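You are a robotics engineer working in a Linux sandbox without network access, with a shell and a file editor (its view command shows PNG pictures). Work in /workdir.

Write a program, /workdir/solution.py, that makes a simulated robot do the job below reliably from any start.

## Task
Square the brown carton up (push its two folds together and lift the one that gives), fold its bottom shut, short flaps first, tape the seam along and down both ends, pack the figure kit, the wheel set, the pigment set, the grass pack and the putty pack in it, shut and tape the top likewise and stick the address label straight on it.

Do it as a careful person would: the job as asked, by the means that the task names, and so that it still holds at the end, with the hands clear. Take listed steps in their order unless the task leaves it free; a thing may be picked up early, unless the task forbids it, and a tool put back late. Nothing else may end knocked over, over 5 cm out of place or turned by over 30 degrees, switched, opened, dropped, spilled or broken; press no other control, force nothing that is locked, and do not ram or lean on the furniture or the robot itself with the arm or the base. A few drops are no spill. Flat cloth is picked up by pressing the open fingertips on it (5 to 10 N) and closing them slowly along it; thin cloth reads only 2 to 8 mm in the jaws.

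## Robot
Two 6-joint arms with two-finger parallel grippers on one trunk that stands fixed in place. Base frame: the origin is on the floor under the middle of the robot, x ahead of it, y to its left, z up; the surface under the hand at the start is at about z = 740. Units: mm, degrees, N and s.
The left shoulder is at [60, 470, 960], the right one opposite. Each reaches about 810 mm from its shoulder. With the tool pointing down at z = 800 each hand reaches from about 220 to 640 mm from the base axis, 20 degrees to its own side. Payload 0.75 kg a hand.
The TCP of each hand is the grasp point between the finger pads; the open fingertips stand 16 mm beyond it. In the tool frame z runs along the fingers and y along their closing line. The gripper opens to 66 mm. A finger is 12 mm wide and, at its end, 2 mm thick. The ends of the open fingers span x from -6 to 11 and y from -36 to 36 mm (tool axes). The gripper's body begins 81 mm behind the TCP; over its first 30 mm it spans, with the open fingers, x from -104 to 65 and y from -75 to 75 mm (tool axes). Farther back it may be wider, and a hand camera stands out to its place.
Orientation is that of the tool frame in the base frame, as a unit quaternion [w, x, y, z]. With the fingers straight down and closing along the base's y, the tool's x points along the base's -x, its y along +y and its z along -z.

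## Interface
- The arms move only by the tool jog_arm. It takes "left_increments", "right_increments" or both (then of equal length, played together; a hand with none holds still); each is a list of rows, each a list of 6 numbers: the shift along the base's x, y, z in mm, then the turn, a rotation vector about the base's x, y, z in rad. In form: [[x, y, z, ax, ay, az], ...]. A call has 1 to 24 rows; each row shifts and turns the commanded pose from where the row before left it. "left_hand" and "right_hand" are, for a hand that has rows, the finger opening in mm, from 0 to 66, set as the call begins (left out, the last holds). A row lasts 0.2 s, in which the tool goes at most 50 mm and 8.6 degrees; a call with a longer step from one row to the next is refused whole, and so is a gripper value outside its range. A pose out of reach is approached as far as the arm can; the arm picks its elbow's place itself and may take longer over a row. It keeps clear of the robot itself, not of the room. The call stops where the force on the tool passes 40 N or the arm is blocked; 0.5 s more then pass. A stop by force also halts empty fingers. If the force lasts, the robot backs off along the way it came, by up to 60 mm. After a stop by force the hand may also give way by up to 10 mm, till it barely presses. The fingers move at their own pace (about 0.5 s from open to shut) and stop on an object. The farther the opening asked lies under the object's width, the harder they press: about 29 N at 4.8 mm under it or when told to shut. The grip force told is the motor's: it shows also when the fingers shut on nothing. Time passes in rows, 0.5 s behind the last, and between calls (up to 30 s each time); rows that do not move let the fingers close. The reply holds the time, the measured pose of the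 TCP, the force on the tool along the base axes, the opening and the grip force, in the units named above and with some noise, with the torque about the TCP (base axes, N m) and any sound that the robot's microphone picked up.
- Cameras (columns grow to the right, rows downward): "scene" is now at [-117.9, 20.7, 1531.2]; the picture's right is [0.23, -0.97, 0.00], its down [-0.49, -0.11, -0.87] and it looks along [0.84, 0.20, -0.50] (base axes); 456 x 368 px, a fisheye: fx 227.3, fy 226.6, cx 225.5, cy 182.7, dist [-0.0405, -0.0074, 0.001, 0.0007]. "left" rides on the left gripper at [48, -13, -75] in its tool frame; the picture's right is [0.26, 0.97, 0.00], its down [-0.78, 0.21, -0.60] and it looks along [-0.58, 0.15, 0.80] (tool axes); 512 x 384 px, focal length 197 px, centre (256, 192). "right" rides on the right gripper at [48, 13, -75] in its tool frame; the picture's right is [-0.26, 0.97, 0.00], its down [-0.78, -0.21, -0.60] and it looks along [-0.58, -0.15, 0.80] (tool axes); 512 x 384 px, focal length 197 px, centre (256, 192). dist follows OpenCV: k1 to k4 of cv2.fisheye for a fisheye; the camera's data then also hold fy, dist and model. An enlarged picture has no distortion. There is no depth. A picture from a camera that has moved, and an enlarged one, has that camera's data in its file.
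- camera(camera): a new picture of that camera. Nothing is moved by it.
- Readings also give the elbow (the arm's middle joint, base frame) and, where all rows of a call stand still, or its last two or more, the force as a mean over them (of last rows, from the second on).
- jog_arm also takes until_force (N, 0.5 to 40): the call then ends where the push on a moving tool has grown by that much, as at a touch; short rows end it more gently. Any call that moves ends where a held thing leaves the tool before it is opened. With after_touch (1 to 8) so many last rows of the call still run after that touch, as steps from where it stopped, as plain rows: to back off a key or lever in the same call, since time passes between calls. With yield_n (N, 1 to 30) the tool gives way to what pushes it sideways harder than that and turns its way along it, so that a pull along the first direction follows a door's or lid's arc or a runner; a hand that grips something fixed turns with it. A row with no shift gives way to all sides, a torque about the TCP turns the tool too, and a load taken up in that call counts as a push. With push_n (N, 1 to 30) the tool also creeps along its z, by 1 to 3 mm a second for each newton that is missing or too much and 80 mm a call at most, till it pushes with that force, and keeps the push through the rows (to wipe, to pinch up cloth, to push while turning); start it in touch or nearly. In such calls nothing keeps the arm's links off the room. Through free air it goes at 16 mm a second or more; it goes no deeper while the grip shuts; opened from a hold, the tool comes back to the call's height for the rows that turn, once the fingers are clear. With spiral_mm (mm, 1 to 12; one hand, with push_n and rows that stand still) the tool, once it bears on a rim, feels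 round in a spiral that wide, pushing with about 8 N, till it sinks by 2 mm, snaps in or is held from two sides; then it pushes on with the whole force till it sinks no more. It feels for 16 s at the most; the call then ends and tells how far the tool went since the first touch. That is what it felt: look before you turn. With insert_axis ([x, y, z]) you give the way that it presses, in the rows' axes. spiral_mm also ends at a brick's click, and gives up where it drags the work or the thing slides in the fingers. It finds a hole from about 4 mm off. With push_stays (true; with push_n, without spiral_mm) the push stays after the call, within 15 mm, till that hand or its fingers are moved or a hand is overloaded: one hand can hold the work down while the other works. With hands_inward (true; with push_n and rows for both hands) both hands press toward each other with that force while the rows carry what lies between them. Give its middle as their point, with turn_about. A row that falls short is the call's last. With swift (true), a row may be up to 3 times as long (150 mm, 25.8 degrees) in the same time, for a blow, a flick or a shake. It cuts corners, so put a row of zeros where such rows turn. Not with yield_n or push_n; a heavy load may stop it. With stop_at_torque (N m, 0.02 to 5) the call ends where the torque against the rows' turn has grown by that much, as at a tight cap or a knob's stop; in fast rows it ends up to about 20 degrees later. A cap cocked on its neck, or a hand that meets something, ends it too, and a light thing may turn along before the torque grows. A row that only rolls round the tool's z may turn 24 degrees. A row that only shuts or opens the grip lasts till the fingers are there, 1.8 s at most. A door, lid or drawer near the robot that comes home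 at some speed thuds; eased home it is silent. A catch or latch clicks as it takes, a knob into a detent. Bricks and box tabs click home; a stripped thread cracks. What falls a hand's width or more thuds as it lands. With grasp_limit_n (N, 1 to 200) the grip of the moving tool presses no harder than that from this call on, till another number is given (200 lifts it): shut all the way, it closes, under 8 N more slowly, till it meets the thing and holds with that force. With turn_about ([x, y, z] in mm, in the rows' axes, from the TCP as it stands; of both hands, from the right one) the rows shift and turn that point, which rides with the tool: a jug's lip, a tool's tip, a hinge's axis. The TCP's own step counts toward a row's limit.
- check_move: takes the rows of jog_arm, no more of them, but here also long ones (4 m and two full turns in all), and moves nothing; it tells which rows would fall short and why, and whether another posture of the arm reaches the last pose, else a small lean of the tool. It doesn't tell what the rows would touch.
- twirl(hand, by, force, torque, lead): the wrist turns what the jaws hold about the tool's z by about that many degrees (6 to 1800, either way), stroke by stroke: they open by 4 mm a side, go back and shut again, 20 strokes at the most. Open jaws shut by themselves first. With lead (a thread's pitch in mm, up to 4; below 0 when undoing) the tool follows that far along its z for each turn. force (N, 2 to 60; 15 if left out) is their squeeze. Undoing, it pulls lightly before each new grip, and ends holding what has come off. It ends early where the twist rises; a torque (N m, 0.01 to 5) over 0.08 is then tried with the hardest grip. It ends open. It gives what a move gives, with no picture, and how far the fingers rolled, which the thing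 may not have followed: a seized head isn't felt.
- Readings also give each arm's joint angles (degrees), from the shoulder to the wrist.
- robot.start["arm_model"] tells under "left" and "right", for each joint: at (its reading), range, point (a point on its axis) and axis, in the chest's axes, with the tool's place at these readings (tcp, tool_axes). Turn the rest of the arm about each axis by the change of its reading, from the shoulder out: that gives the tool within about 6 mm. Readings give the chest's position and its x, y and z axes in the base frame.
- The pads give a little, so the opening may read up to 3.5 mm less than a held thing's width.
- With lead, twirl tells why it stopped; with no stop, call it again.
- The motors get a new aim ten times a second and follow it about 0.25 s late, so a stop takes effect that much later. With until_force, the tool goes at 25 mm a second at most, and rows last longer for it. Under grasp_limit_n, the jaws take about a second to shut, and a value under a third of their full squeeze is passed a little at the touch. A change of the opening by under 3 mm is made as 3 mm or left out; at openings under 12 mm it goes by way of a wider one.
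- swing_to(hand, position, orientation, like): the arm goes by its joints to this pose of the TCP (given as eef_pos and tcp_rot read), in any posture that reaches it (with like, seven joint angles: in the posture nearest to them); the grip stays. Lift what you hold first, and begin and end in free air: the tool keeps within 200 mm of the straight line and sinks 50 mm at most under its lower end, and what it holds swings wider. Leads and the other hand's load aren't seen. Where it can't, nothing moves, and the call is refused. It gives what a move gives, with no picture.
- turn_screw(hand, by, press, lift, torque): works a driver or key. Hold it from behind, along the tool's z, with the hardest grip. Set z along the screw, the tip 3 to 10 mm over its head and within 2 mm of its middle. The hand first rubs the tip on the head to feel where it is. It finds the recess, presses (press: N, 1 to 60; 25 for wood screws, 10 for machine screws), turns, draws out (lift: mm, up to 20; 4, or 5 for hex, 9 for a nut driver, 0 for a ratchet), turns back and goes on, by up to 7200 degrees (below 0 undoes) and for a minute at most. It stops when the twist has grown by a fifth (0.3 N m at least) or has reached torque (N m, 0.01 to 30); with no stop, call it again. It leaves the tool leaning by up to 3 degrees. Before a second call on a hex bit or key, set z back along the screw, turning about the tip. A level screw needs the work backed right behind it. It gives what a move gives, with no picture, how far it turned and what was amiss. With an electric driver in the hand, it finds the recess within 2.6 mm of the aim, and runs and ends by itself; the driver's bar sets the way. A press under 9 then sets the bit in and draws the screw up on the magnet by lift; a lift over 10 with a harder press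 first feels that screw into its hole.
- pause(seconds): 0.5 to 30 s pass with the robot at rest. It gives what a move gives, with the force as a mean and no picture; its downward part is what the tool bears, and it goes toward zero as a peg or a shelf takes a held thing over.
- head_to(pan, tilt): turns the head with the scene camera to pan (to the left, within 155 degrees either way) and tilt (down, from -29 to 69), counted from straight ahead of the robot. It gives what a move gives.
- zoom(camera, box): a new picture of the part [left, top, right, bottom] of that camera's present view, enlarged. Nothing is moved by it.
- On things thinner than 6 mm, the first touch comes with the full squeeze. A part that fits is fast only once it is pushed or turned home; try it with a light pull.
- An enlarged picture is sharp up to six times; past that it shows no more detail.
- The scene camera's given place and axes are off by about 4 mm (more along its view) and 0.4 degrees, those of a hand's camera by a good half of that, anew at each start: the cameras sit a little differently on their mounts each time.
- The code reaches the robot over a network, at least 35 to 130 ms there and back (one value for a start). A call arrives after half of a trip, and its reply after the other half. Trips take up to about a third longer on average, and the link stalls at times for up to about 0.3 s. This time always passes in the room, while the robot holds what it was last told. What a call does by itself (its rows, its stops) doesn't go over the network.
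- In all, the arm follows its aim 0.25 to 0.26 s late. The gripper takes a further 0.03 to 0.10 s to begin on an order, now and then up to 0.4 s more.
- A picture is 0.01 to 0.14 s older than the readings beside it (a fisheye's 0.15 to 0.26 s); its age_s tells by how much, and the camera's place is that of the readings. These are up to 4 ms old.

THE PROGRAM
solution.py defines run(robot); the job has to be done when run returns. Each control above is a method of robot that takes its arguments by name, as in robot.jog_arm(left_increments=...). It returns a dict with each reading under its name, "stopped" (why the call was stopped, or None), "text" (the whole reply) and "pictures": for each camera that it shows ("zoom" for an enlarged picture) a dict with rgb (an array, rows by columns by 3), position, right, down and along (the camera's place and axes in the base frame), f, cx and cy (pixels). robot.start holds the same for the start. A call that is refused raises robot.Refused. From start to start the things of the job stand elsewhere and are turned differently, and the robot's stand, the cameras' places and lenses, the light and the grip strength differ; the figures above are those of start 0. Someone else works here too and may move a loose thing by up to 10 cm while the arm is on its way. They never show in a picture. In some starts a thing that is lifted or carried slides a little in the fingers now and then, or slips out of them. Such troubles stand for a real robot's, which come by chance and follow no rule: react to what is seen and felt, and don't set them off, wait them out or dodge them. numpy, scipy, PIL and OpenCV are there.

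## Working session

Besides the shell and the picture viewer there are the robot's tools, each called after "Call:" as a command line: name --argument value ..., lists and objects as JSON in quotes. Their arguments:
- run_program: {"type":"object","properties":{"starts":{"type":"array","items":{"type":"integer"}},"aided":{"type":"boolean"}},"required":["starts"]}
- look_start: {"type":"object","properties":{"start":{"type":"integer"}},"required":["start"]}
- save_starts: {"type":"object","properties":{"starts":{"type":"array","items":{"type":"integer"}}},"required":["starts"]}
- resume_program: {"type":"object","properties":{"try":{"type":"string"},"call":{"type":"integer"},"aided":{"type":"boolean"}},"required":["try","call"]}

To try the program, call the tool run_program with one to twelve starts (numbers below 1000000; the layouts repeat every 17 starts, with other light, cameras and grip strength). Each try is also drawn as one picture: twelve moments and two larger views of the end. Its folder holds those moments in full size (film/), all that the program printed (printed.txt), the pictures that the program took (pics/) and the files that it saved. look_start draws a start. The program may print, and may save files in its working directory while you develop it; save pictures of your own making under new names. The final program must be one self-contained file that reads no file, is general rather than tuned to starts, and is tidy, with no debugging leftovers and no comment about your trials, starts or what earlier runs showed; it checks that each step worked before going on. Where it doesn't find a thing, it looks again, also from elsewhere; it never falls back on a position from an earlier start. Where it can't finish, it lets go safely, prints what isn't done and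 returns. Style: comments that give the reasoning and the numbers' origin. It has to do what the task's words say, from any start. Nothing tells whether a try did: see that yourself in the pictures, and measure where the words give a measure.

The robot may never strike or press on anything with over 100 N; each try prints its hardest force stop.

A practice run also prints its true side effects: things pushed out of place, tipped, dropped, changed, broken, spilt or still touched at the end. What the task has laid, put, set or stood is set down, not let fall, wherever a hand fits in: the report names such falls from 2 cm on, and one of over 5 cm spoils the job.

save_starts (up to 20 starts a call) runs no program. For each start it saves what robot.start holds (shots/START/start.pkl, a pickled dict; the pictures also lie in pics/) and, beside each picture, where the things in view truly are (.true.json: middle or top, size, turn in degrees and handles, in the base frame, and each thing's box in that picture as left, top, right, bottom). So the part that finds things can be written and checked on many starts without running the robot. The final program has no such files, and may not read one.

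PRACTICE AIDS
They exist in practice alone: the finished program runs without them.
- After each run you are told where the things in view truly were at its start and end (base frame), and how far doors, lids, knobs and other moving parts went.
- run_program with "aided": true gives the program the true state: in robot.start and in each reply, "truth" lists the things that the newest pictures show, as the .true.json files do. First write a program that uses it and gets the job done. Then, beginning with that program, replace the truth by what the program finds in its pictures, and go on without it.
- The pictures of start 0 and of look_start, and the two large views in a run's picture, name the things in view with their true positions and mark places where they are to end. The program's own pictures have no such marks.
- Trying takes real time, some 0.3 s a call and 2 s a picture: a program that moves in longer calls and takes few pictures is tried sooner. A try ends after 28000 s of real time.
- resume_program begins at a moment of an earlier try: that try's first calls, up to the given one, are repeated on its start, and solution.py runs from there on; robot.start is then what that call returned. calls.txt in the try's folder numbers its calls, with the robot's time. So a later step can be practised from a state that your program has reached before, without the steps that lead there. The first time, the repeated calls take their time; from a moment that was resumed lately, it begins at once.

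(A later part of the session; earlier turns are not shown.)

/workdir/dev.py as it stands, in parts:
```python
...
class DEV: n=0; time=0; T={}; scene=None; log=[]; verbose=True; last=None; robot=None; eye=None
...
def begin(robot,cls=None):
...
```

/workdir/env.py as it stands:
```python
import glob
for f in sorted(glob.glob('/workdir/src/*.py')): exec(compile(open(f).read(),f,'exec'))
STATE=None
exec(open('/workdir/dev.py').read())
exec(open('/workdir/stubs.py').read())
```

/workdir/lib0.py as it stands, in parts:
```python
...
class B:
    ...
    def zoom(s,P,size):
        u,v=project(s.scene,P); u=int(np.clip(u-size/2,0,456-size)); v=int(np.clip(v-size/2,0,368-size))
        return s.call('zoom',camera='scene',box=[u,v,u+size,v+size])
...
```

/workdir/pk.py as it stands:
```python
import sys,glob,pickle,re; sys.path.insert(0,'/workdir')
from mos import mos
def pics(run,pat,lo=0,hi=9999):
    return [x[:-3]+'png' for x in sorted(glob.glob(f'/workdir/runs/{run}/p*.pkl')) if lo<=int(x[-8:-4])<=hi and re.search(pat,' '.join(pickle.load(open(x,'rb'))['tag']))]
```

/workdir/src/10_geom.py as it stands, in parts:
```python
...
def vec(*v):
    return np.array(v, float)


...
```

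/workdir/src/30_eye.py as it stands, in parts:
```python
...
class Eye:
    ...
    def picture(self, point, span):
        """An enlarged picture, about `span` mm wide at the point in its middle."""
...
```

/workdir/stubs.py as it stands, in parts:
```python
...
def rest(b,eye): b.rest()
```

View /workdir/runs/095_start13/film.png

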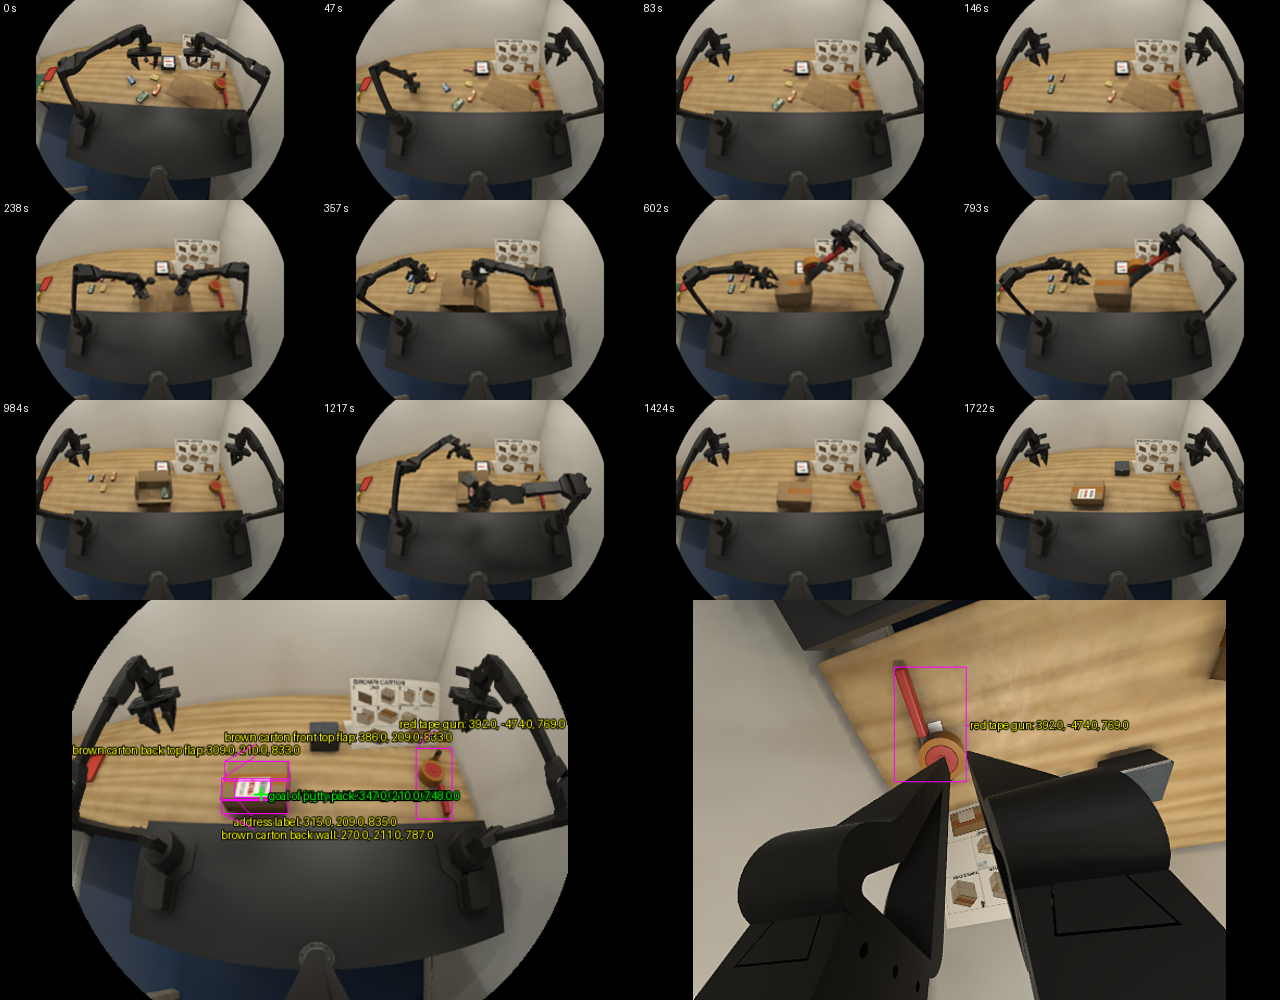

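```bash
cd /workdir; grep -E "TROUBLE|tape gun|held" runs/095_start12/log.txt | cut -c1-200 | head -30; sed -n '/^5[0-9] /p;/^6[0-9] /p' runs/095_start12/log.txt | cut -c1-200
```

```text
56    >> stopped in row 1 (left hand): the held thing left the tool; the commanded pose is now the measured one
56 TROUBLE clear_packs an arm was stopped (stopped in row 1 (left hand): the held thing left the tool; the commanded pose is now the measured one) ['clear_packs:993', 'set_aside:982', 'set_down:955', 
251    see tape gun 0.22 flat [ 429. -453.  769.] 2.1 err [4.2 4.9 0. ] 1.1 tilt 0
255    confirm tape gun 0.19 0.19 [-0.7  0.   0. ]
261    held 0.26 [-24.8  15.5   0.5  -1.   -0.2   0. ] [ 5.  -1.7  2.5]
269    held 0.24 [-24.5  15.5   0.   -1.5   0.    0. ] [ 2.8 -1.5  2.2]
280    held 0.24 [-24.8  15.5  -0.2   1.    0.5   0. ] [ 2.7 -3.7  1.2]
296    held 0.23 [-12.5  16.5   1.    0.    0.    0. ] [3.5 3.1 1.8]
342    see tape gun 0.21 flat [ 427. -458.  769.] 2.6 err [3.6 4.4 0. ] 1.6 tilt 0
346    confirm tape gun 0.18 0.18 [ 0.   0.  -0.2]
349    >> stopped in row 5 (right hand): the held thing left the tool; the commanded pose is now the measured one
349 TROUBLE tape_right_half an arm was stopped (stopped in row 5 (right hand): the held thing left the tool; the commanded pose is now the measured one) ['tape_right_half:1650', 'take_gun:1529', 'move
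358    see tape gun 0.22 flat [ 429. -456.  769.] 2.4 err [3.8 4.7 0. ] 1.4 tilt 0
362    confirm tape gun 0.18 0.18 [-0.7  0.   0.2]
368    held 0.25 [-19.8  14.    1.   -2.5   0.5   0. ] [4.8 0.8 3.9]
376    held 0.24 [-20.2  16.    0.   -1.    0.5   0. ] [ 1.2 -1.7  3.5]
387    held 0.25 [-20.   15.    0.2  -1.5   0.    0. ] [ 3.4 -2.6  1.5]
403    held 0.24 [-10.2  16.    0.8  -1.    0.5   0. ] [4.5 2.4 2.8]
621    see tape gun 0.21 flat [ 427. -461.  769.] 3.4 err [3.6 3.7 0. ] 1.4 tilt 0
625    confirm tape gun 0.18 0.18 [-0.7  1.1  0.2]
631    held 0.25 [-25.5  14.    0.5  -1.    0.5   0. ] [ 5.2 -1.8  2.6]
639    held 0.26 [-25.   14.5   0.   -0.5   0.5   0. ] [ 3.6 -1.   3.1]
650    held 0.25 [-24.   15.   -3.    0.    0.5   0. ] [ 0.7 -1.2  3.5]
666    held 0.23 [-14.   14.5   1.    0.    0.    0. ] [5.2 2.6 2.1]
712    see tape gun 0.21 flat [ 427. -459.  769.] 3.4 err [3.6 4.6 0. ] 1.4 tilt 0
716    confirm tape gun 0.18 0.18 [0. 0. 0.]
722    held 0.25 [-22.   13.5   1.   -2.    0.5   0. ] [4.4 0.  4.2]
730    held 0.26 [-22.5  15.    0.   -1.5   0.5   0. ] [ 1.9 -1.5  3.5]
741    held 0.25 [-22.2  14.    0.   -1.    0.    0. ] [ 2.8 -2.1  2.6]
757    held 0.24 [-11.5  15.    0.8  -2.    0.2   0. ] [3.2 1.4 2.8]
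52    confirm pigment set 0.59 0.59
56    >> stopped in row 1 (left hand): the held thing left the tool; the commanded pose is now the measured one
56 TROUBLE clear_packs an arm was stopped (stopped in row 1 (left hand): the held thing left the tool; the commanded pose is now the measured one) ['clear_packs:993', 'set_aside:982', 'set_down:955', 
56 CK trouble56 t=69
63    packs fig 0.62 [4. 1.]1; whe 0.56 [4. 2.]1; pig 0.68 [3. 2.]-1; gra 0.63 [5. 3.]2; put 0.72 [3. 5.]0
64    packs pig 0.74 [3. 2.]0
67    confirm pigment set 0.72 0.72
```

Call:
run_program --starts '[14,15,16,8]' --aided true

```text
start 14: the program ran to its end; ended at 1733 s after 816 calls; force stops 0; side effects: none; picture: runs/096_start14/film.png
truly, at the start (base frame, mm): brown carton middle [359.0, -111.0, 742.0], turned -74.0 degrees; figure kit middle [278.0, 76.0, 753.0], turned -161.0 degrees; brown carton inside top [321.0, -122.0, 818.0], turned -74.0 degrees; wheel set middle [403.0, 176.0, 755.0], turned 91.0 degrees; pigment set middle [259.0, 215.0, 757.0], turned -80.0 degrees; grass pack middle [504.0, 273.0, 752.0], turned -68.0 degrees; putty pack middle [518.0, 166.0, 754.0], turned 85.0 degrees; address label middle [537.0, 12.0, 815.0], turned -79.0 degrees; brown carton left bottom flap middle [273.0, -100.0, 748.0], turned to 0.0 degrees (shut 90.0, open 0.0); brown carton front bottom flap middle [279.0, -135.0, 742.0], turned to 0.0 degrees (shut 90.0, open 0.0); brown carton left wall middle [350.0, -78.0, 748.0], turned to 2.0 degrees (shut 90.0, open 0.0); brown carton back bottom flap middle [321.0, -279.0, 751.0], turned to 0.0 degrees (shut 90.0, open 0.0); brown carton back wall middle [401.0, -255.0, 751.0], turned to 178.0 degrees (shut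 90.0, open 0.0); brown carton left top flap middle [426.0, -55.0, 748.0], turned to 0.0 degrees (shut 90.0, open 0.0); brown carton front top flap middle [440.0, -88.0, 742.0], turned to 0.0 degrees (shut 90.0, open 0.0); brown carton back top flap middle [482.0, -232.0, 751.0], turned to 0.0 degrees (shut 90.0, open 0.0)
truly, at the end (base frame, mm): brown carton middle [420.0, 205.0, 787.0], turned -90.0 degrees; figure kit middle [324.0, 290.0, 760.0], turned -180.0 degrees; brown carton inside top [343.0, 206.0, 748.0], turned -90.0 degrees; wheel set middle [318.0, 118.0, 762.0], turned 0.0 degrees; pigment set middle [322.0, 235.0, 763.0], turned 7.0 degrees; grass pack middle [316.0, 179.0, 758.0], turned 180.0 degrees; putty pack middle [321.0, 192.0, 782.0], turned 0.0 degrees; address label middle [312.0, 205.0, 835.0], turned 0.0 degrees; brown carton left top flap middle [343.0, 280.0, 829.0], turned to 90.0 degrees (shut 90.0, open 0.0); brown carton back top flap middle [304.0, 207.0, 833.0], turned to 90.3 degrees (shut 90.0, open 0.0); brown carton left wall middle [344.0, 318.0, 787.0], turned to 90.0 degrees (shut 90.0, open 0.0); brown carton front top flap middle [382.0, 206.0, 833.0], turned to 90.2 degrees (shut 90.0, open 0.0); red tape gun middle [352.0, -458.0, 769.0], turned -4.0 degrees; brown carton back wall middle [266.0, 207.0, 787.0], turned to 90.0 degrees (shut 90.0, open 0.0); brown carton right top flap middle [342.0, 132.0, 829.0], turned to 90.0 degrees (shut 90.0, open 0.0); brown carton left bottom flap middle [343.0, 280.0, 745.0], turned to 89.7 degrees (shut 90.0, open 0.0)
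truly, parts that move: brown carton left bottom flap turns from 90 (shut) to 0 (open) degrees: 0 at the start, 0 to 137.4 on the way, 89.7 at the end; brown carton front bottom flap turns from 90 (shut) to 0 (open) degrees: 0 at the start, 0 to 90.3 on the way, 90 at the end; brown carton left wall turns from 90 (shut) to 0 (open) degrees: 2 at the start, 2 to 132.6 on the way, 90 at the end; brown carton back bottom flap turns from 90 (shut) to 0 (open) degrees: 0 at the start, 0 to 90.3 on the way, 90 at the end; brown carton back wall turns from 90 (shut) to 0 (open) degrees: 178 at the start, 47.4 to 178 on the way, 90 at the end; brown carton left top flap turns from 90 (shut) to 0 (open) degrees: 0 at the start, 0 to 136.6 on the way, 90 at the end; brown carton front top flap turns from 90 (shut) to 0 (open) degrees: 0 at the start, -76.6 to 90.3 on the way, 90.2 at the end; brown carton back top flap turns from 90 (shut) to 0 (open) degrees: 0 at the start, -81 to 90.3 on the way, 90.3 at the end

start 15: the program ran to its end; ended at 1748 s after 810 calls; force stops 0; side effects: none; picture: runs/096_start15/film.png
truly, at the start (base frame, mm): brown carton middle [304.0, -99.0, 742.0], turned -83.0 degrees; figure kit middle [253.0, 132.0, 753.0], turned -163.0 degrees; brown carton inside top [265.0, -104.0, 818.0], turned -83.0 degrees; wheel set middle [395.0, 213.0, 755.0], turned -154.0 degrees; pigment set middle [538.0, 81.0, 757.0], turned -78.0 degrees; grass pack middle [608.0, 181.0, 752.0], turned 179.0 degrees; putty pack middle [384.0, 87.0, 754.0], turned 74.0 degrees; address label middle [576.0, -65.0, 815.0], turned -90.0 degrees; brown carton left top flap middle [380.0, -55.0, 748.0], turned to 0.0 degrees (shut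 90.0, open 0.0); brown carton left wall middle [300.0, -64.0, 748.0], turned to 2.0 degrees (shut 90.0, open 0.0); brown carton back wall middle [322.0, -248.0, 751.0], turned to 178.0 degrees (shut 90.0, open 0.0); brown carton back top flap middle [405.0, -238.0, 751.0], turned to 0.0 degrees (shut 90.0, open 0.0); brown carton back bottom flap middle [238.0, -258.0, 751.0], turned to 0.0 degrees (shut 90.0, open 0.0); brown carton left bottom flap middle [221.0, -73.0, 748.0], turned to 0.0 degrees (shut 90.0, open 0.0); brown carton front top flap middle [388.0, -89.0, 742.0], turned to 0.0 degrees (shut 90.0, open 0.0); brown carton front bottom flap middle [221.0, -109.0, 742.0], turned to 0.0 degrees (shut 90.0, open 0.0)
truly, at the end (base frame, mm): brown carton middle [424.0, 204.0, 787.0], turned -91.0 degrees; figure kit middle [323.0, 285.0, 760.0], turned 177.0 degrees; brown carton inside top [347.0, 205.0, 748.0], turned -91.0 degrees; wheel set middle [319.0, 118.0, 762.0], turned -1.0 degrees; pigment set middle [321.0, 232.0, 763.0], turned -180.0 degrees; grass pack middle [320.0, 177.0, 758.0], turned -1.0 degrees; putty pack middle [320.0, 195.0, 782.0], turned -1.0 degrees; address label middle [313.0, 206.0, 835.0], turned -1.0 degrees; brown carton left top flap middle [348.0, 279.0, 829.0], turned to 90.0 degrees (shut 90.0, open 0.0); brown carton back top flap middle [308.0, 206.0, 833.0], turned to 90.3 degrees (shut 90.0, open 0.0); brown carton left wall middle [349.0, 317.0, 787.0], turned to 89.9 degrees (shut 90.0, open 0.0); brown carton front top flap middle [386.0, 204.0, 833.0], turned to 90.2 degrees (shut 90.0, open 0.0); brown carton back wall middle [270.0, 207.0, 787.0], turned to 90.1 degrees (shut 90.0, open 0.0); brown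 carton right top flap middle [346.0, 131.0, 829.0], turned to 90.0 degrees (shut 90.0, open 0.0); red tape gun middle [401.0, -506.0, 769.0], turned -15.0 degrees; brown carton back bottom flap middle [308.0, 206.0, 742.0], turned to 90.0 degrees (shut 90.0, open 0.0)
truly, parts that move: brown carton left top flap turns from 90 (shut) to 0 (open) degrees: 0 at the start, 0 to 136.6 on the way, 90 at the end; brown carton left wall turns from 90 (shut) to 0 (open) degrees: 2 at the start, 2 to 132.9 on the way, 89.9 at the end; brown carton back wall turns from 90 (shut) to 0 (open) degrees: 178 at the start, 47.1 to 178 on the way, 90.1 at the end; brown carton back top flap turns from 90 (shut) to 0 (open) degrees: 0 at the start, -74.8 to 90.3 on the way, 90.3 at the end; brown carton back bottom flap turns from 90 (shut) to 0 (open) degrees: 0 at the start, 0 to 90.3 on the way, 90 at the end; brown carton left bottom flap turns from 90 (shut) to 0 (open) degrees: 0 at the start, 0 to 137.8 on the way, 89.7 at the end; brown carton front top flap turns from 90 (shut) to 0 (open) degrees: 0 at the start, -76.2 to 90.3 on the way, 90.2 at the end; brown carton front bottom flap turns from 90 (shut) to 0 (open) degrees: 0 at the start, 0 to 90.3 on the way, 90 at the end

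start 16: the program ran to its end; ended at 1725 s after 800 calls; force stops 0; side effects: none; picture: runs/096_start16/film.png
truly, at the start (base frame, mm): figure kit middle [242.0, 119.0, 753.0], turned -99.0 degrees; brown carton inside top [348.0, -84.0, 818.0], turned -89.0 degrees; wheel set middle [432.0, 258.0, 755.0], turned -81.0 degrees; pigment set middle [372.0, 104.0, 757.0], turned 86.0 degrees; grass pack middle [616.0, 116.0, 752.0], turned 179.0 degrees; putty pack middle [470.0, 131.0, 754.0], turned -125.0 degrees; address label middle [549.0, 0.0, 815.0], turned -97.0 degrees; brown carton left bottom flap middle [307.0, -50.0, 748.0], turned to 0.0 degrees (shut 90.0, open 0.0); brown carton front bottom flap middle [304.0, -85.0, 742.0], turned to 0.0 degrees (shut 90.0, open 0.0); brown carton left wall middle [387.0, -49.0, 748.0], turned to 2.0 degrees (shut 90.0, open 0.0); brown carton back bottom flap middle [307.0, -235.0, 751.0], turned to 0.0 degrees (shut 90.0, open 0.0); brown carton back wall middle [391.0, -234.0, 751.0], turned to 178.0 degrees (shut 90.0, open 0.0); brown carton left top flap middle [467.0, -47.0, 748.0], turned to 0.0 degrees (shut 90.0, open 0.0); brown carton front top flap middle [471.0, -82.0, 742.0], turned to 0.0 degrees (shut 90.0, open 0.0); brown carton back top flap middle [474.0, -232.0, 751.0], turned to 0.0 degrees (shut 90.0, open 0.0); label feeder middle [575.0, -4.0, 777.0], turned -97.0 degrees
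truly, at the end (base frame, mm): brown carton middle [417.0, 209.0, 787.0], turned -90.0 degrees; figure kit middle [322.0, 288.0, 760.0], turned -177.0 degrees; brown carton inside top [340.0, 209.0, 748.0], turned -90.0 degrees; wheel set middle [320.0, 121.0, 762.0], turned -180.0 degrees; pigment set middle [321.0, 234.0, 763.0], turned 0.0 degrees; grass pack middle [320.0, 180.0, 758.0], turned 0.0 degrees; putty pack middle [321.0, 196.0, 782.0], turned -180.0 degrees; address label middle [306.0, 208.0, 835.0], turned 0.0 degrees; brown carton left top flap middle [340.0, 283.0, 829.0], turned to 89.9 degrees (shut 90.0, open 0.0); brown carton back top flap middle [302.0, 209.0, 833.0], turned to 90.2 degrees (shut 90.0, open 0.0); brown carton left wall middle [340.0, 321.0, 787.0], turned to 89.9 degrees (shut 90.0, open 0.0); brown carton front top flap middle [379.0, 209.0, 833.0], turned to 90.2 degrees (shut 90.0, open 0.0); red tape gun middle [353.0, -433.0, 769.0], turned -1.0 degrees; brown carton back wall middle [263.0, 209.0, 787.0], turned to 90.1 degrees (shut 90.0, open 0.0); brown carton right top flap middle [340.0, 136.0, 829.0], turned to 89.9 degrees (shut 90.0, open 0.0); brown carton left bottom flap middle [340.0, 283.0, 745.0], turned to 89.7 degrees (shut 90.0, open 0.0)
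truly, parts that move: brown carton left bottom flap turns from 90 (shut) to 0 (open) degrees: 0 at the start, 0 to 137.3 on the way, 89.7 at the end; brown carton front bottom flap turns from 90 (shut) to 0 (open) degrees: 0 at the start, 0 to 90.3 on the way, 90 at the end; brown carton left wall turns from 90 (shut) to 0 (open) degrees: 2 at the start, 2 to 132.4 on the way, 89.9 at the end; brown carton back bottom flap turns from 90 (shut) to 0 (open) degrees: 0 at the start, 0 to 90.3 on the way, 90 at the end; brown carton back wall turns from 90 (shut) to 0 (open) degrees: 178 at the start, 47.6 to 178 on the way, 90.1 at the end; brown carton left top flap turns from 90 (shut) to 0 (open) degrees: 0 at the start, 0 to 136.5 on the way, 89.9 at the end; brown carton front top flap turns from 90 (shut) to 0 (open) degrees: 0 at the start, -75.2 to 90.3 on the way, 90.2 at the end; brown carton back top flap turns from 90 (shut) to 0 (open) degrees: 0 at the start, -72.4 to 90.3 on the way, 90.2 at the end

start 8: the program ran to its end; ended at 1793 s after 803 calls; force stops 0; side effects: none; picture: runs/096_start8/film.png
truly, at the start (base frame, mm): brown carton middle [359.0, -152.0, 742.0], turned -78.0 degrees; figure kit middle [263.0, 89.0, 753.0], turned -102.0 degrees; brown carton inside top [320.0, -160.0, 818.0], turned -78.0 degrees; wheel set middle [348.0, 100.0, 755.0], turned -104.0 degrees; pigment set middle [450.0, 100.0, 757.0], turned 179.0 degrees; grass pack middle [556.0, 164.0, 752.0], turned 123.0 degrees; putty pack middle [514.0, 17.0, 754.0], turned 167.0 degrees; address label middle [627.0, -41.0, 815.0], turned -91.0 degrees; brown carton left bottom flap middle [273.0, -134.0, 748.0], turned to 0.0 degrees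 (shut 90.0, open 0.0); brown carton left wall middle [352.0, -117.0, 748.0], turned to 2.0 degrees (shut 90.0, open 0.0); brown carton front bottom flap middle [277.0, -169.0, 742.0], turned to 0.0 degrees (shut 90.0, open 0.0); brown carton back bottom flap middle [308.0, -316.0, 751.0], turned to 0.0 degrees (shut 90.0, open 0.0); brown carton left top flap middle [430.0, -100.0, 748.0], turned to 0.0 degrees (shut 90.0, open 0.0); brown carton back wall middle [390.0, -298.0, 751.0], turned to 178.0 degrees (shut 90.0, open 0.0); brown carton front top flap middle [441.0, -134.0, 742.0], turned to 0.0 degrees (shut 90.0, open 0.0); brown carton back top flap middle [472.0, -281.0, 751.0], turned to 0.0 degrees (shut 90.0, open 0.0)
truly, at the end (base frame, mm): brown carton middle [426.0, 203.0, 787.0], turned -91.0 degrees; figure kit middle [333.0, 284.0, 760.0], turned -180.0 degrees; brown carton inside top [350.0, 205.0, 748.0], turned -91.0 degrees; wheel set middle [327.0, 118.0, 762.0], turned 176.0 degrees; pigment set middle [330.0, 230.0, 763.0], turned 1.0 degrees; grass pack middle [328.0, 177.0, 758.0], turned -2.0 degrees; putty pack middle [331.0, 191.0, 782.0], turned -1.0 degrees; address label middle [313.0, 203.0, 835.0], turned -1.0 degrees; brown carton left top flap middle [351.0, 278.0, 829.0], turned to 89.9 degrees (shut 90.0, open 0.0); brown carton back top flap middle [311.0, 205.0, 833.0], turned to 90.2 degrees (shut 90.0, open 0.0); brown carton left wall middle [352.0, 316.0, 787.0], turned to 89.8 degrees (shut 90.0, open 0.0); brown carton front top flap middle [388.0, 204.0, 833.0], turned to 90.2 degrees (shut 90.0, open 0.0); brown carton back wall middle [273.0, 206.0, 787.0], turned to 90.2 degrees (shut 90.0, open 0.0);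 brown carton right top flap middle [348.0, 131.0, 829.0], turned to 89.9 degrees (shut 90.0, open 0.0); brown carton left bottom flap middle [351.0, 278.0, 745.0], turned to 89.7 degrees (shut 90.0, open 0.0); red tape gun middle [410.0, -531.0, 769.0], turned -14.0 degrees
truly, parts that move: brown carton left bottom flap turns from 90 (shut) to 0 (open) degrees: 0 at the start, 0 to 137.4 on the way, 89.7 at the end; brown carton left wall turns from 90 (shut) to 0 (open) degrees: 2 at the start, 2 to 132.6 on the way, 89.8 at the end; brown carton front bottom flap turns from 90 (shut) to 0 (open) degrees: 0 at the start, 0 to 90.3 on the way, 90 at the end; brown carton back bottom flap turns from 90 (shut) to 0 (open) degrees: 0 at the start, 0 to 90.3 on the way, 90 at the end; brown carton left top flap turns from 90 (shut) to 0 (open) degrees: 0 at the start, 0 to 136.5 on the way, 89.9 at the end; brown carton back wall turns from 90 (shut) to 0 (open) degrees: 178 at the start, 47.4 to 178 on the way, 90.2 at the end; brown carton front top flap turns from 90 (shut) to 0 (open) degrees: 0 at the start, -74.5 to 90.3 on the way, 90.2 at the end; brown carton back top flap turns from 90 (shut) to 0 (open) degrees: 0 at the start, -71.2 to 90.3 on the way, 90.2 at the end
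```

```bash
cd /workdir; ./G 096 'TROUBLE|GAVE|ALL DONE'; echo; grep -E "tape gun" runs/096_start8/log.txt | grep see | cut -c1-160; cat runs/096_start8/printed.txt | tail -5 | cut -c1-200
```

```text
== 096_start14
816 ALL DONE
== 096_start15
158 TROUBLE square_up the carton has been moved ['square_up:1155', 'drag_flat:1078', 'confirm:747']
810 ALL DONE
== 096_start16
52 TROUBLE clear_packs the wheel set has been moved ['clear_packs:993', 'set_aside:975', 'pick_pack:943', 'confirm_pack:872']
800 ALL DONE
== 096_start8
803 ALL DONE

245    see tape gun 0.18 flat [ 408. -520.  769.] -14.0 err [-3.8  7.3  0. ] 2.0 tilt 0
335    see tape gun 0.18 flat [ 404. -522.  769.] -11.9 err [-4.5  7.2  0. ] 2.1 tilt 0
600    see tape gun 0.18 flat [ 404. -524.  769.] -11.7 err [-3.5  7.2  0. ] 2.3 tilt 0
692    see tape gun 0.18 flat [ 403. -521.  769.] -12.4 err [-4.2  7.2  0. ] 1.6 tilt 0
```

```bash
cd /workdir; ls runs/096_start8 | head -5; ls runs/096_start8/pics | tail -4; ls v | head -40; cat pv.py | head -40
```

```text
calls.txt
ck_s00_calibrate.pkl
ck_s01_clear_packs.pkl
ck_s02_square_up.pkl
ck_s03_stand_up.pkl
867_zoom.json
867_zoom.png
868_zoom.json
868_zoom.png
R.pkl
a.png
box.pkl
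cal.pkl
cal3.pkl
gun.pkl
lag.pkl
true_cal.pkl
exec(open('/workdir/env.py').read())
from pk import *
def ld(f):
    k=pickle.load(open(f[:-3]+'pkl','rb')); k['pic']['rgb']=cv2.imread(f)[...,::-1].copy()
    for a in('position','right','down','along'): k['pic'][a]=np.array(k['pic'][a],float)
    k['T']={t['name']:t for t in k['truth']}; k['f']=f
    k['mount']=Pose(*k['mount']) if k.get('mount') else Pose()
    return k
def samp(v,pts):
    p=np.round(v.pixels(np.array(pts))).astype(int); ok=(p>=0).all(1)&(p<456).all(1)
    return np.median(v.rgb[p[ok,1],p[ok,0]].astype(float),0)
RUNS=['083_start0','084_start1','084_start2','083_start3','084_start4','084_start5','084_start7','084_start8']
def save(im,n='a'): cv2.imwrite(f'/workdir/v/{n}.png',np.ascontiguousarray(im[...,::-1]))
def grid(ims,cols,w=340):
    ims=[cv2.resize(i,(w,w*i.shape[0]//i.shape[1]),interpolation=cv2.INTER_AREA) for i in ims]
    while len(ims)%cols: ims.append(0*ims[0])
    save(np.vstack([np.hstack(ims[i:i+cols]) for i in range(0,len(ims),cols)]))
_TB={}
def table_of(r):
    if r not in _TB:
        k=ld(pics(r,'find_packs')[0]); _TB[r]=samp(View(k['pic'],camera_frame(k['pic'])@k['mount']),lattice((250,520),(300,500),(740,740),n=12))
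    return _TB[r]
def vw(f):
    k=ld(f); return k,View(k['pic'],k['mount'],table_of(f.split('/')[-2]))
def over(v,pose,parts,box=None,S=3,edges=False,slack=.7):
    im=v.rgb.copy()
    if edges: im[(v.to_edge==0).any(0)]=(255,255,255)
    im=cv2.resize(im,None,fx=S,fy=S,interpolation=cv2.INTER_CUBIC); p,d=sketch(v,pose,parts,5); s=[v.support(pose@p[i:i+1],d[i:i+1]@pose.R.T,slack)[0] for i in range(len(p))]; px=(v.pixels(pose@p)+.5)*S
    for (a,b),c in zip(px,s): cv2.circle(im,(int(a),int(b)),2,(0,255,0) if c>.1 else (255,0,0) if c!=0 else (0,0,255),-1)
    c=(px.min(0)+px.max(0))/2; h=np.ptp(px,axis=0).max()/2+20
    return cv2.warpAffine(im,np.float32([[1,0,h-c[0]],[0,1,h-c[1]]]),(int(2*h),int(2*h)))
_TC=pickle.load(open('/workdir/v/true_cal.pkl','rb'))
def vw(f,masked=True,true=True):
    k=ld(f); r=f.split('/')[-2]; return k,View(k['pic'],camera_frame(k['pic'])@(Pose().nudged(_TC[r][12:18]) if true and r in _TC else k['mount']),k.get('table') if k.get('table') is not None else table_of(r),masked)
class OEye:
    """offline eye that always shows one stored picture"""
    def __init__(s,f,true=True): s.f=f; s.true=true; s.k=ld(f); DEV.T=s.k['T']
    def view(s,p,span,masked=True): return vw(s.f,masked,s.true)[1]
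    def views(s,p,span,masked=True): yield s.view(p,span,masked)
def P(*a): print(*a)
```

```bash
cd /workdir; cat > e2.py <<'E'
def run(robot):
    b=begin(robot); eye=Eye(b); DEV.eye=eye; DEV.scene=eye.lens
    b.rest()
    import cv2
    ims=[]
    for y,z in ((-230,900),(-380,900),(-230,800),(-380,800)):
        ims.append(eye.picture(vec(760,y,z),260)['rgb'])
    cv2.imwrite('leaf.png',np.vstack([np.hstack(ims[:2]),np.hstack(ims[2:])])[...,::-1])
E
python3 - <<'E'
import cv2,glob,numpy as np
fs=sorted(glob.glob('/workdir/runs/096_start8/pics/*_zoom.png'))
a=cv2.imread(fs[-1]); print(a.shape)
for r in sorted(glob.glob('/workdir/runs/00[1-6]*')): print(r,[f.split('/')[-1] for f in glob.glob(r+'/pics/*zoom.png')][:8])
cv2.imwrite('/workdir/v/a.png',a)
E
```

```text
(456, 456, 3)
/workdir/runs/002_start1 []
/workdir/runs/003_start0 []
/workdir/runs/004_start0 ['011_zoom.png', '004_zoom.png', '008_zoom.png', '005_zoom.png', '012_zoom.png', '007_zoom.png', '009_zoom.png', '006_zoom.png']
/workdir/runs/005_start0 ['011_zoom.png', '008_zoom.png', '036_zoom.png', '014_zoom.png', '032_zoom.png', '041_zoom.png', '030_zoom.png', '038_zoom.png']
/workdir/runs/006_start0 ['033_zoom.png', '008_zoom.png', '022_zoom.png', '012_zoom.png', '030_zoom.png', '006_zoom.png', '024_zoom.png', '028_zoom.png']
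```

View /workdir/v/a.png

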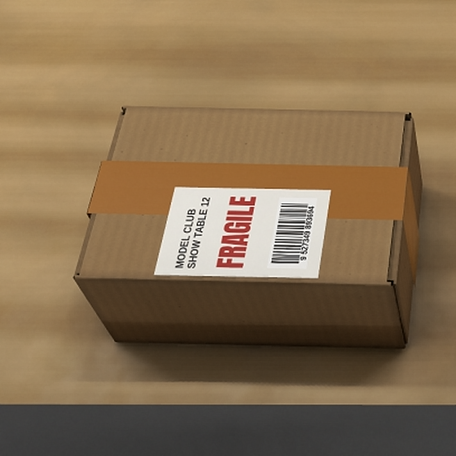

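```bash
cd /workdir; python3 - <<'E'
import cv2,glob,numpy as np
fs=sorted(glob.glob('/workdir/runs/004_start0/pics/*_zoom.png'))[:9]
ims=[cv2.resize(cv2.imread(f),(300,300),interpolation=cv2.INTER_AREA) for f in fs]
print([f[-12:] for f in fs])
while len(ims)%3: ims.append(0*ims[0])
cv2.imwrite('/workdir/v/a.png',np.vstack([np.hstack(ims[i:i+3]) for i in range(0,len(ims),3)]))
E
```

```text
['004_zoom.png', '005_zoom.png', '006_zoom.png', '007_zoom.png', '008_zoom.png', '009_zoom.png', '010_zoom.png', '011_zoom.png', '012_zoom.png']
```

View /workdir/v/a.png

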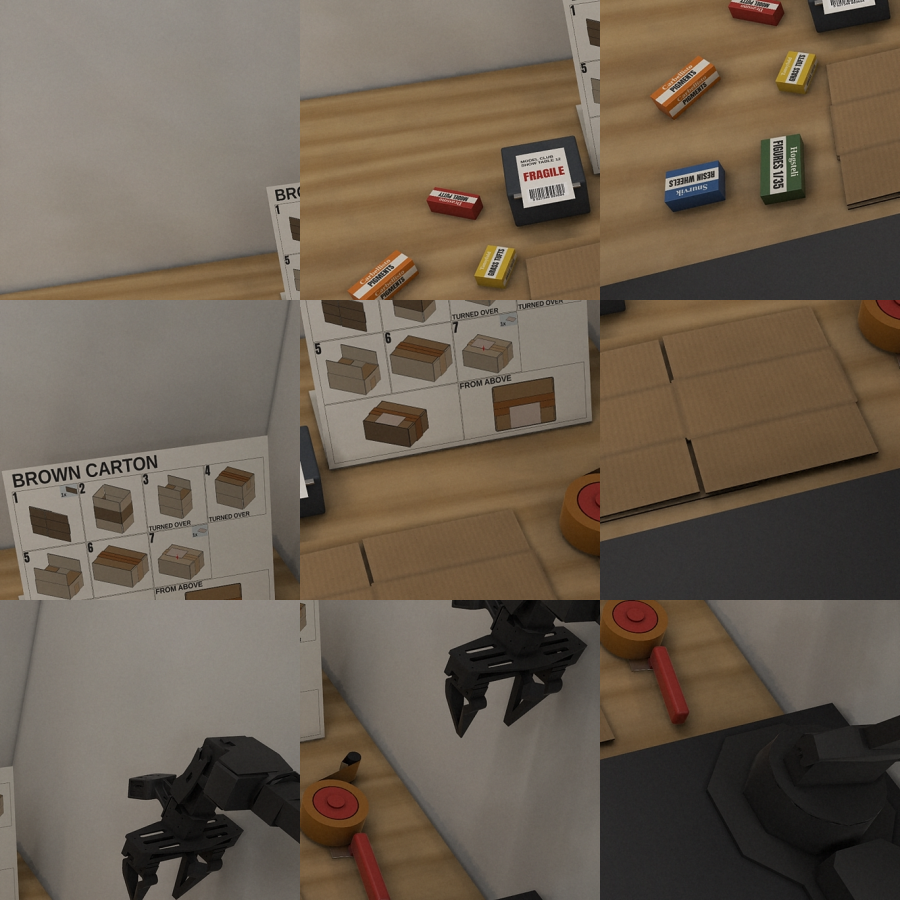

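```bash
cd /workdir; cat ed.py env.py; grep -n "class Fake" -A32 dev.py; grep -n "def begin" -A22 dev.py
```

```text
def sub(f,*pairs):
    f='/workdir/src/'+f if '/' not in f and f[0].isdigit() else f
    s=open(f).read()
    for a,b in pairs:
        assert s.count(a)==1,(f,a,s.count(a)); s=s.replace(a,b)
    open(f,'w').write(s)
import glob
for f in sorted(glob.glob('/workdir/src/*.py')): exec(compile(open(f).read(),f,'exec'))
STATE=None
exec(open('/workdir/dev.py').read())
exec(open('/workdir/stubs.py').read())
108:class Fake:
109-    """offline robot that follows its commands exactly: tests reach only"""
110-    def __init__(s,b=None):
111-        s.start=pickle.load(open('/workdir/shots/0/start.pkl','rb')); s.start['truth']=[]; s.worst={}; s.t=0
112-        s.pose={h:(b.arm[h].sent if b else Arm(h,s.start).pose) for h in HANDS}; s.q={h:(b.arm[h].q if b else Arm(h,s.start).q) for h in HANDS}
113-    def reply(s):
114-        r=dict(stopped=None,text='',truth=[],pictures={k:dict(s.start['pictures']['scene']) for k in('scene','zoom','left','right')})
115-        for h in HANDS:
116-            x,y,z,w=Rotation.from_matrix(s.pose[h].R).as_quat(); q=s.q[h]
117-            r.update({h+'_tcp_rot':[w,x,y,z],h+'_eef_pos':s.pose[h].p,h+'_joint angles':np.insert(q,2,0),h+'_wrist_force':[0,0,0],h+'_ft_torque':[0,0,0],h+'_opening':20})
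118-        return r
119-    def jog_arm(s,**kw):
120-        for h in HANDS:
121-            for row in kw.get(h+'_increments') or []:
122-                s.pose[h]=s.pose[h].nudged(np.r_[row[:3],np.degrees(row[3:])]); q=inverse(h,s.pose[h],s.q[h])
123-                w=s.worst.setdefault(h,dict(slack=99,pitch=99,jump=0))
124-                w['slack']=min(w['slack'],round(slack(q))); w['pitch']=min(w['pitch'],round(abs(q[4]))); w['jump']=max(w['jump'],round(abs(q-s.q[h]).max())); s.q[h]=q
125-        s.t+=.5+.2*max(len(kw.get(h+'_increments') or []) for h in HANDS)
126-        return s.reply()
127-    def __getattr__(s,n): return lambda **kw: s.reply()
128-def allq(b,tag=''):
129-    r=b.call('zoom',camera='scene',box=[100,20,340,260]); T={t['name']:t for t in r['truth']}; c=T.get('brown carton',{})
130-    P('Q',tag,c.get('centre'),c.get('yaw'),c.get('tilt'),' '.join(''.join(w[0] if w!='bottom' else 'B' for w in n.split()[2:] if w!='flap')+f"={t['now']:.0f}" for n,t in sorted(T.items()) if 'now' in t and(abs(t['now'])>.9) and n[13:] not in('back wall','right wall')))
131-def true_carton(b,fresh=True):
132-    """standing carton's frame (y along the seam) from the truth"""
133-    if fresh: b.call('zoom',camera='scene',box=[100,20,340,260])
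134-    t=DEV.T['brown carton']; i=DEV.T['brown carton inside']
135-    C=Pose((i['top'][0],i['top'][1],0),rz(wrap(t['yaw']+90,180))); P('carton',C.p[:2],wrap(t['yaw']+90,180),i['n'],t['n']); return C
83:def begin(robot,cls=None):
84-    if STATE is None:
85-        for t in robot.start.get('truth') or []: DEV.T[t['name']]=t
86-        return (cls or Body)(robot)
87-    b=_unplain(STATE['b']); b.robot=robot; DEV.n=STATE['n']; DEV.T=STATE['T']; DEV.scene=STATE['scene']
88-    if cls: b.__class__=cls
89-    for h,a in b.arm.items():
90-        a.put_down=None
91-        if not hasattr(a,'offset'): a.offset=np.zeros(6); a.recalibrate(OFF0[h])
92-    return b
93-def true_gun(b,h='right',fresh=True):
94-    if type(b.robot).__name__=='Fake':
95-        Rg=axes(vec(-.93,0,-.37),x=vec(-.37,0,.93)); return b.arm[h].pose@Pose(vec(-90,-39,233)-Rg@vec(142,-52,0),Rg)
96-    if fresh and DEV.T['red tape gun'].get('n')!=DEV.n: look(b,b.arm[h].pose@vec(-55,0,130),100)
97-    t=DEV.T['red tape gun']; c=A(*t['centre']); d=unit(c-A(*t['handles'][0]))
98-    z=unit(np.cross(d,b.arm[h].pose.R[:,1])); R=np.column_stack([d,np.cross(z,d),z])@rz(-10.6)
99-    G=Pose(c,R); rel=b.arm[h].pose.inv()@G
100-    P('ingun',rel@A(142,-52,0),rel@A(-93.4,-17.5,0),'swing %.0f lean %.0f'%(np.degrees(np.arctan2(rel.R[0,0],rel.R[2,0])),np.degrees(np.arcsin(rel.R[1,0]))))
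101-    return G
102-def quick(b,tag=''):
103-    r=b.call('zoom',camera='scene',box=[130,60,330,260]); T={t['name']:t for t in r['truth']}; c=T.get('brown carton',{})
104-    P('Q',tag,c.get('centre'),c.get('yaw'),c.get('tilt'),' '.join(''.join(w[0] if w!='bottom' else 'B' for w in n.split()[2:] if w!='flap')+f"={t['now']:.1f}" for n,t in sorted(T.items()) if 'now' in t))
105-def tip(point,R): return Pose(np.asarray(point,float)-16*R[:,2],R)
```

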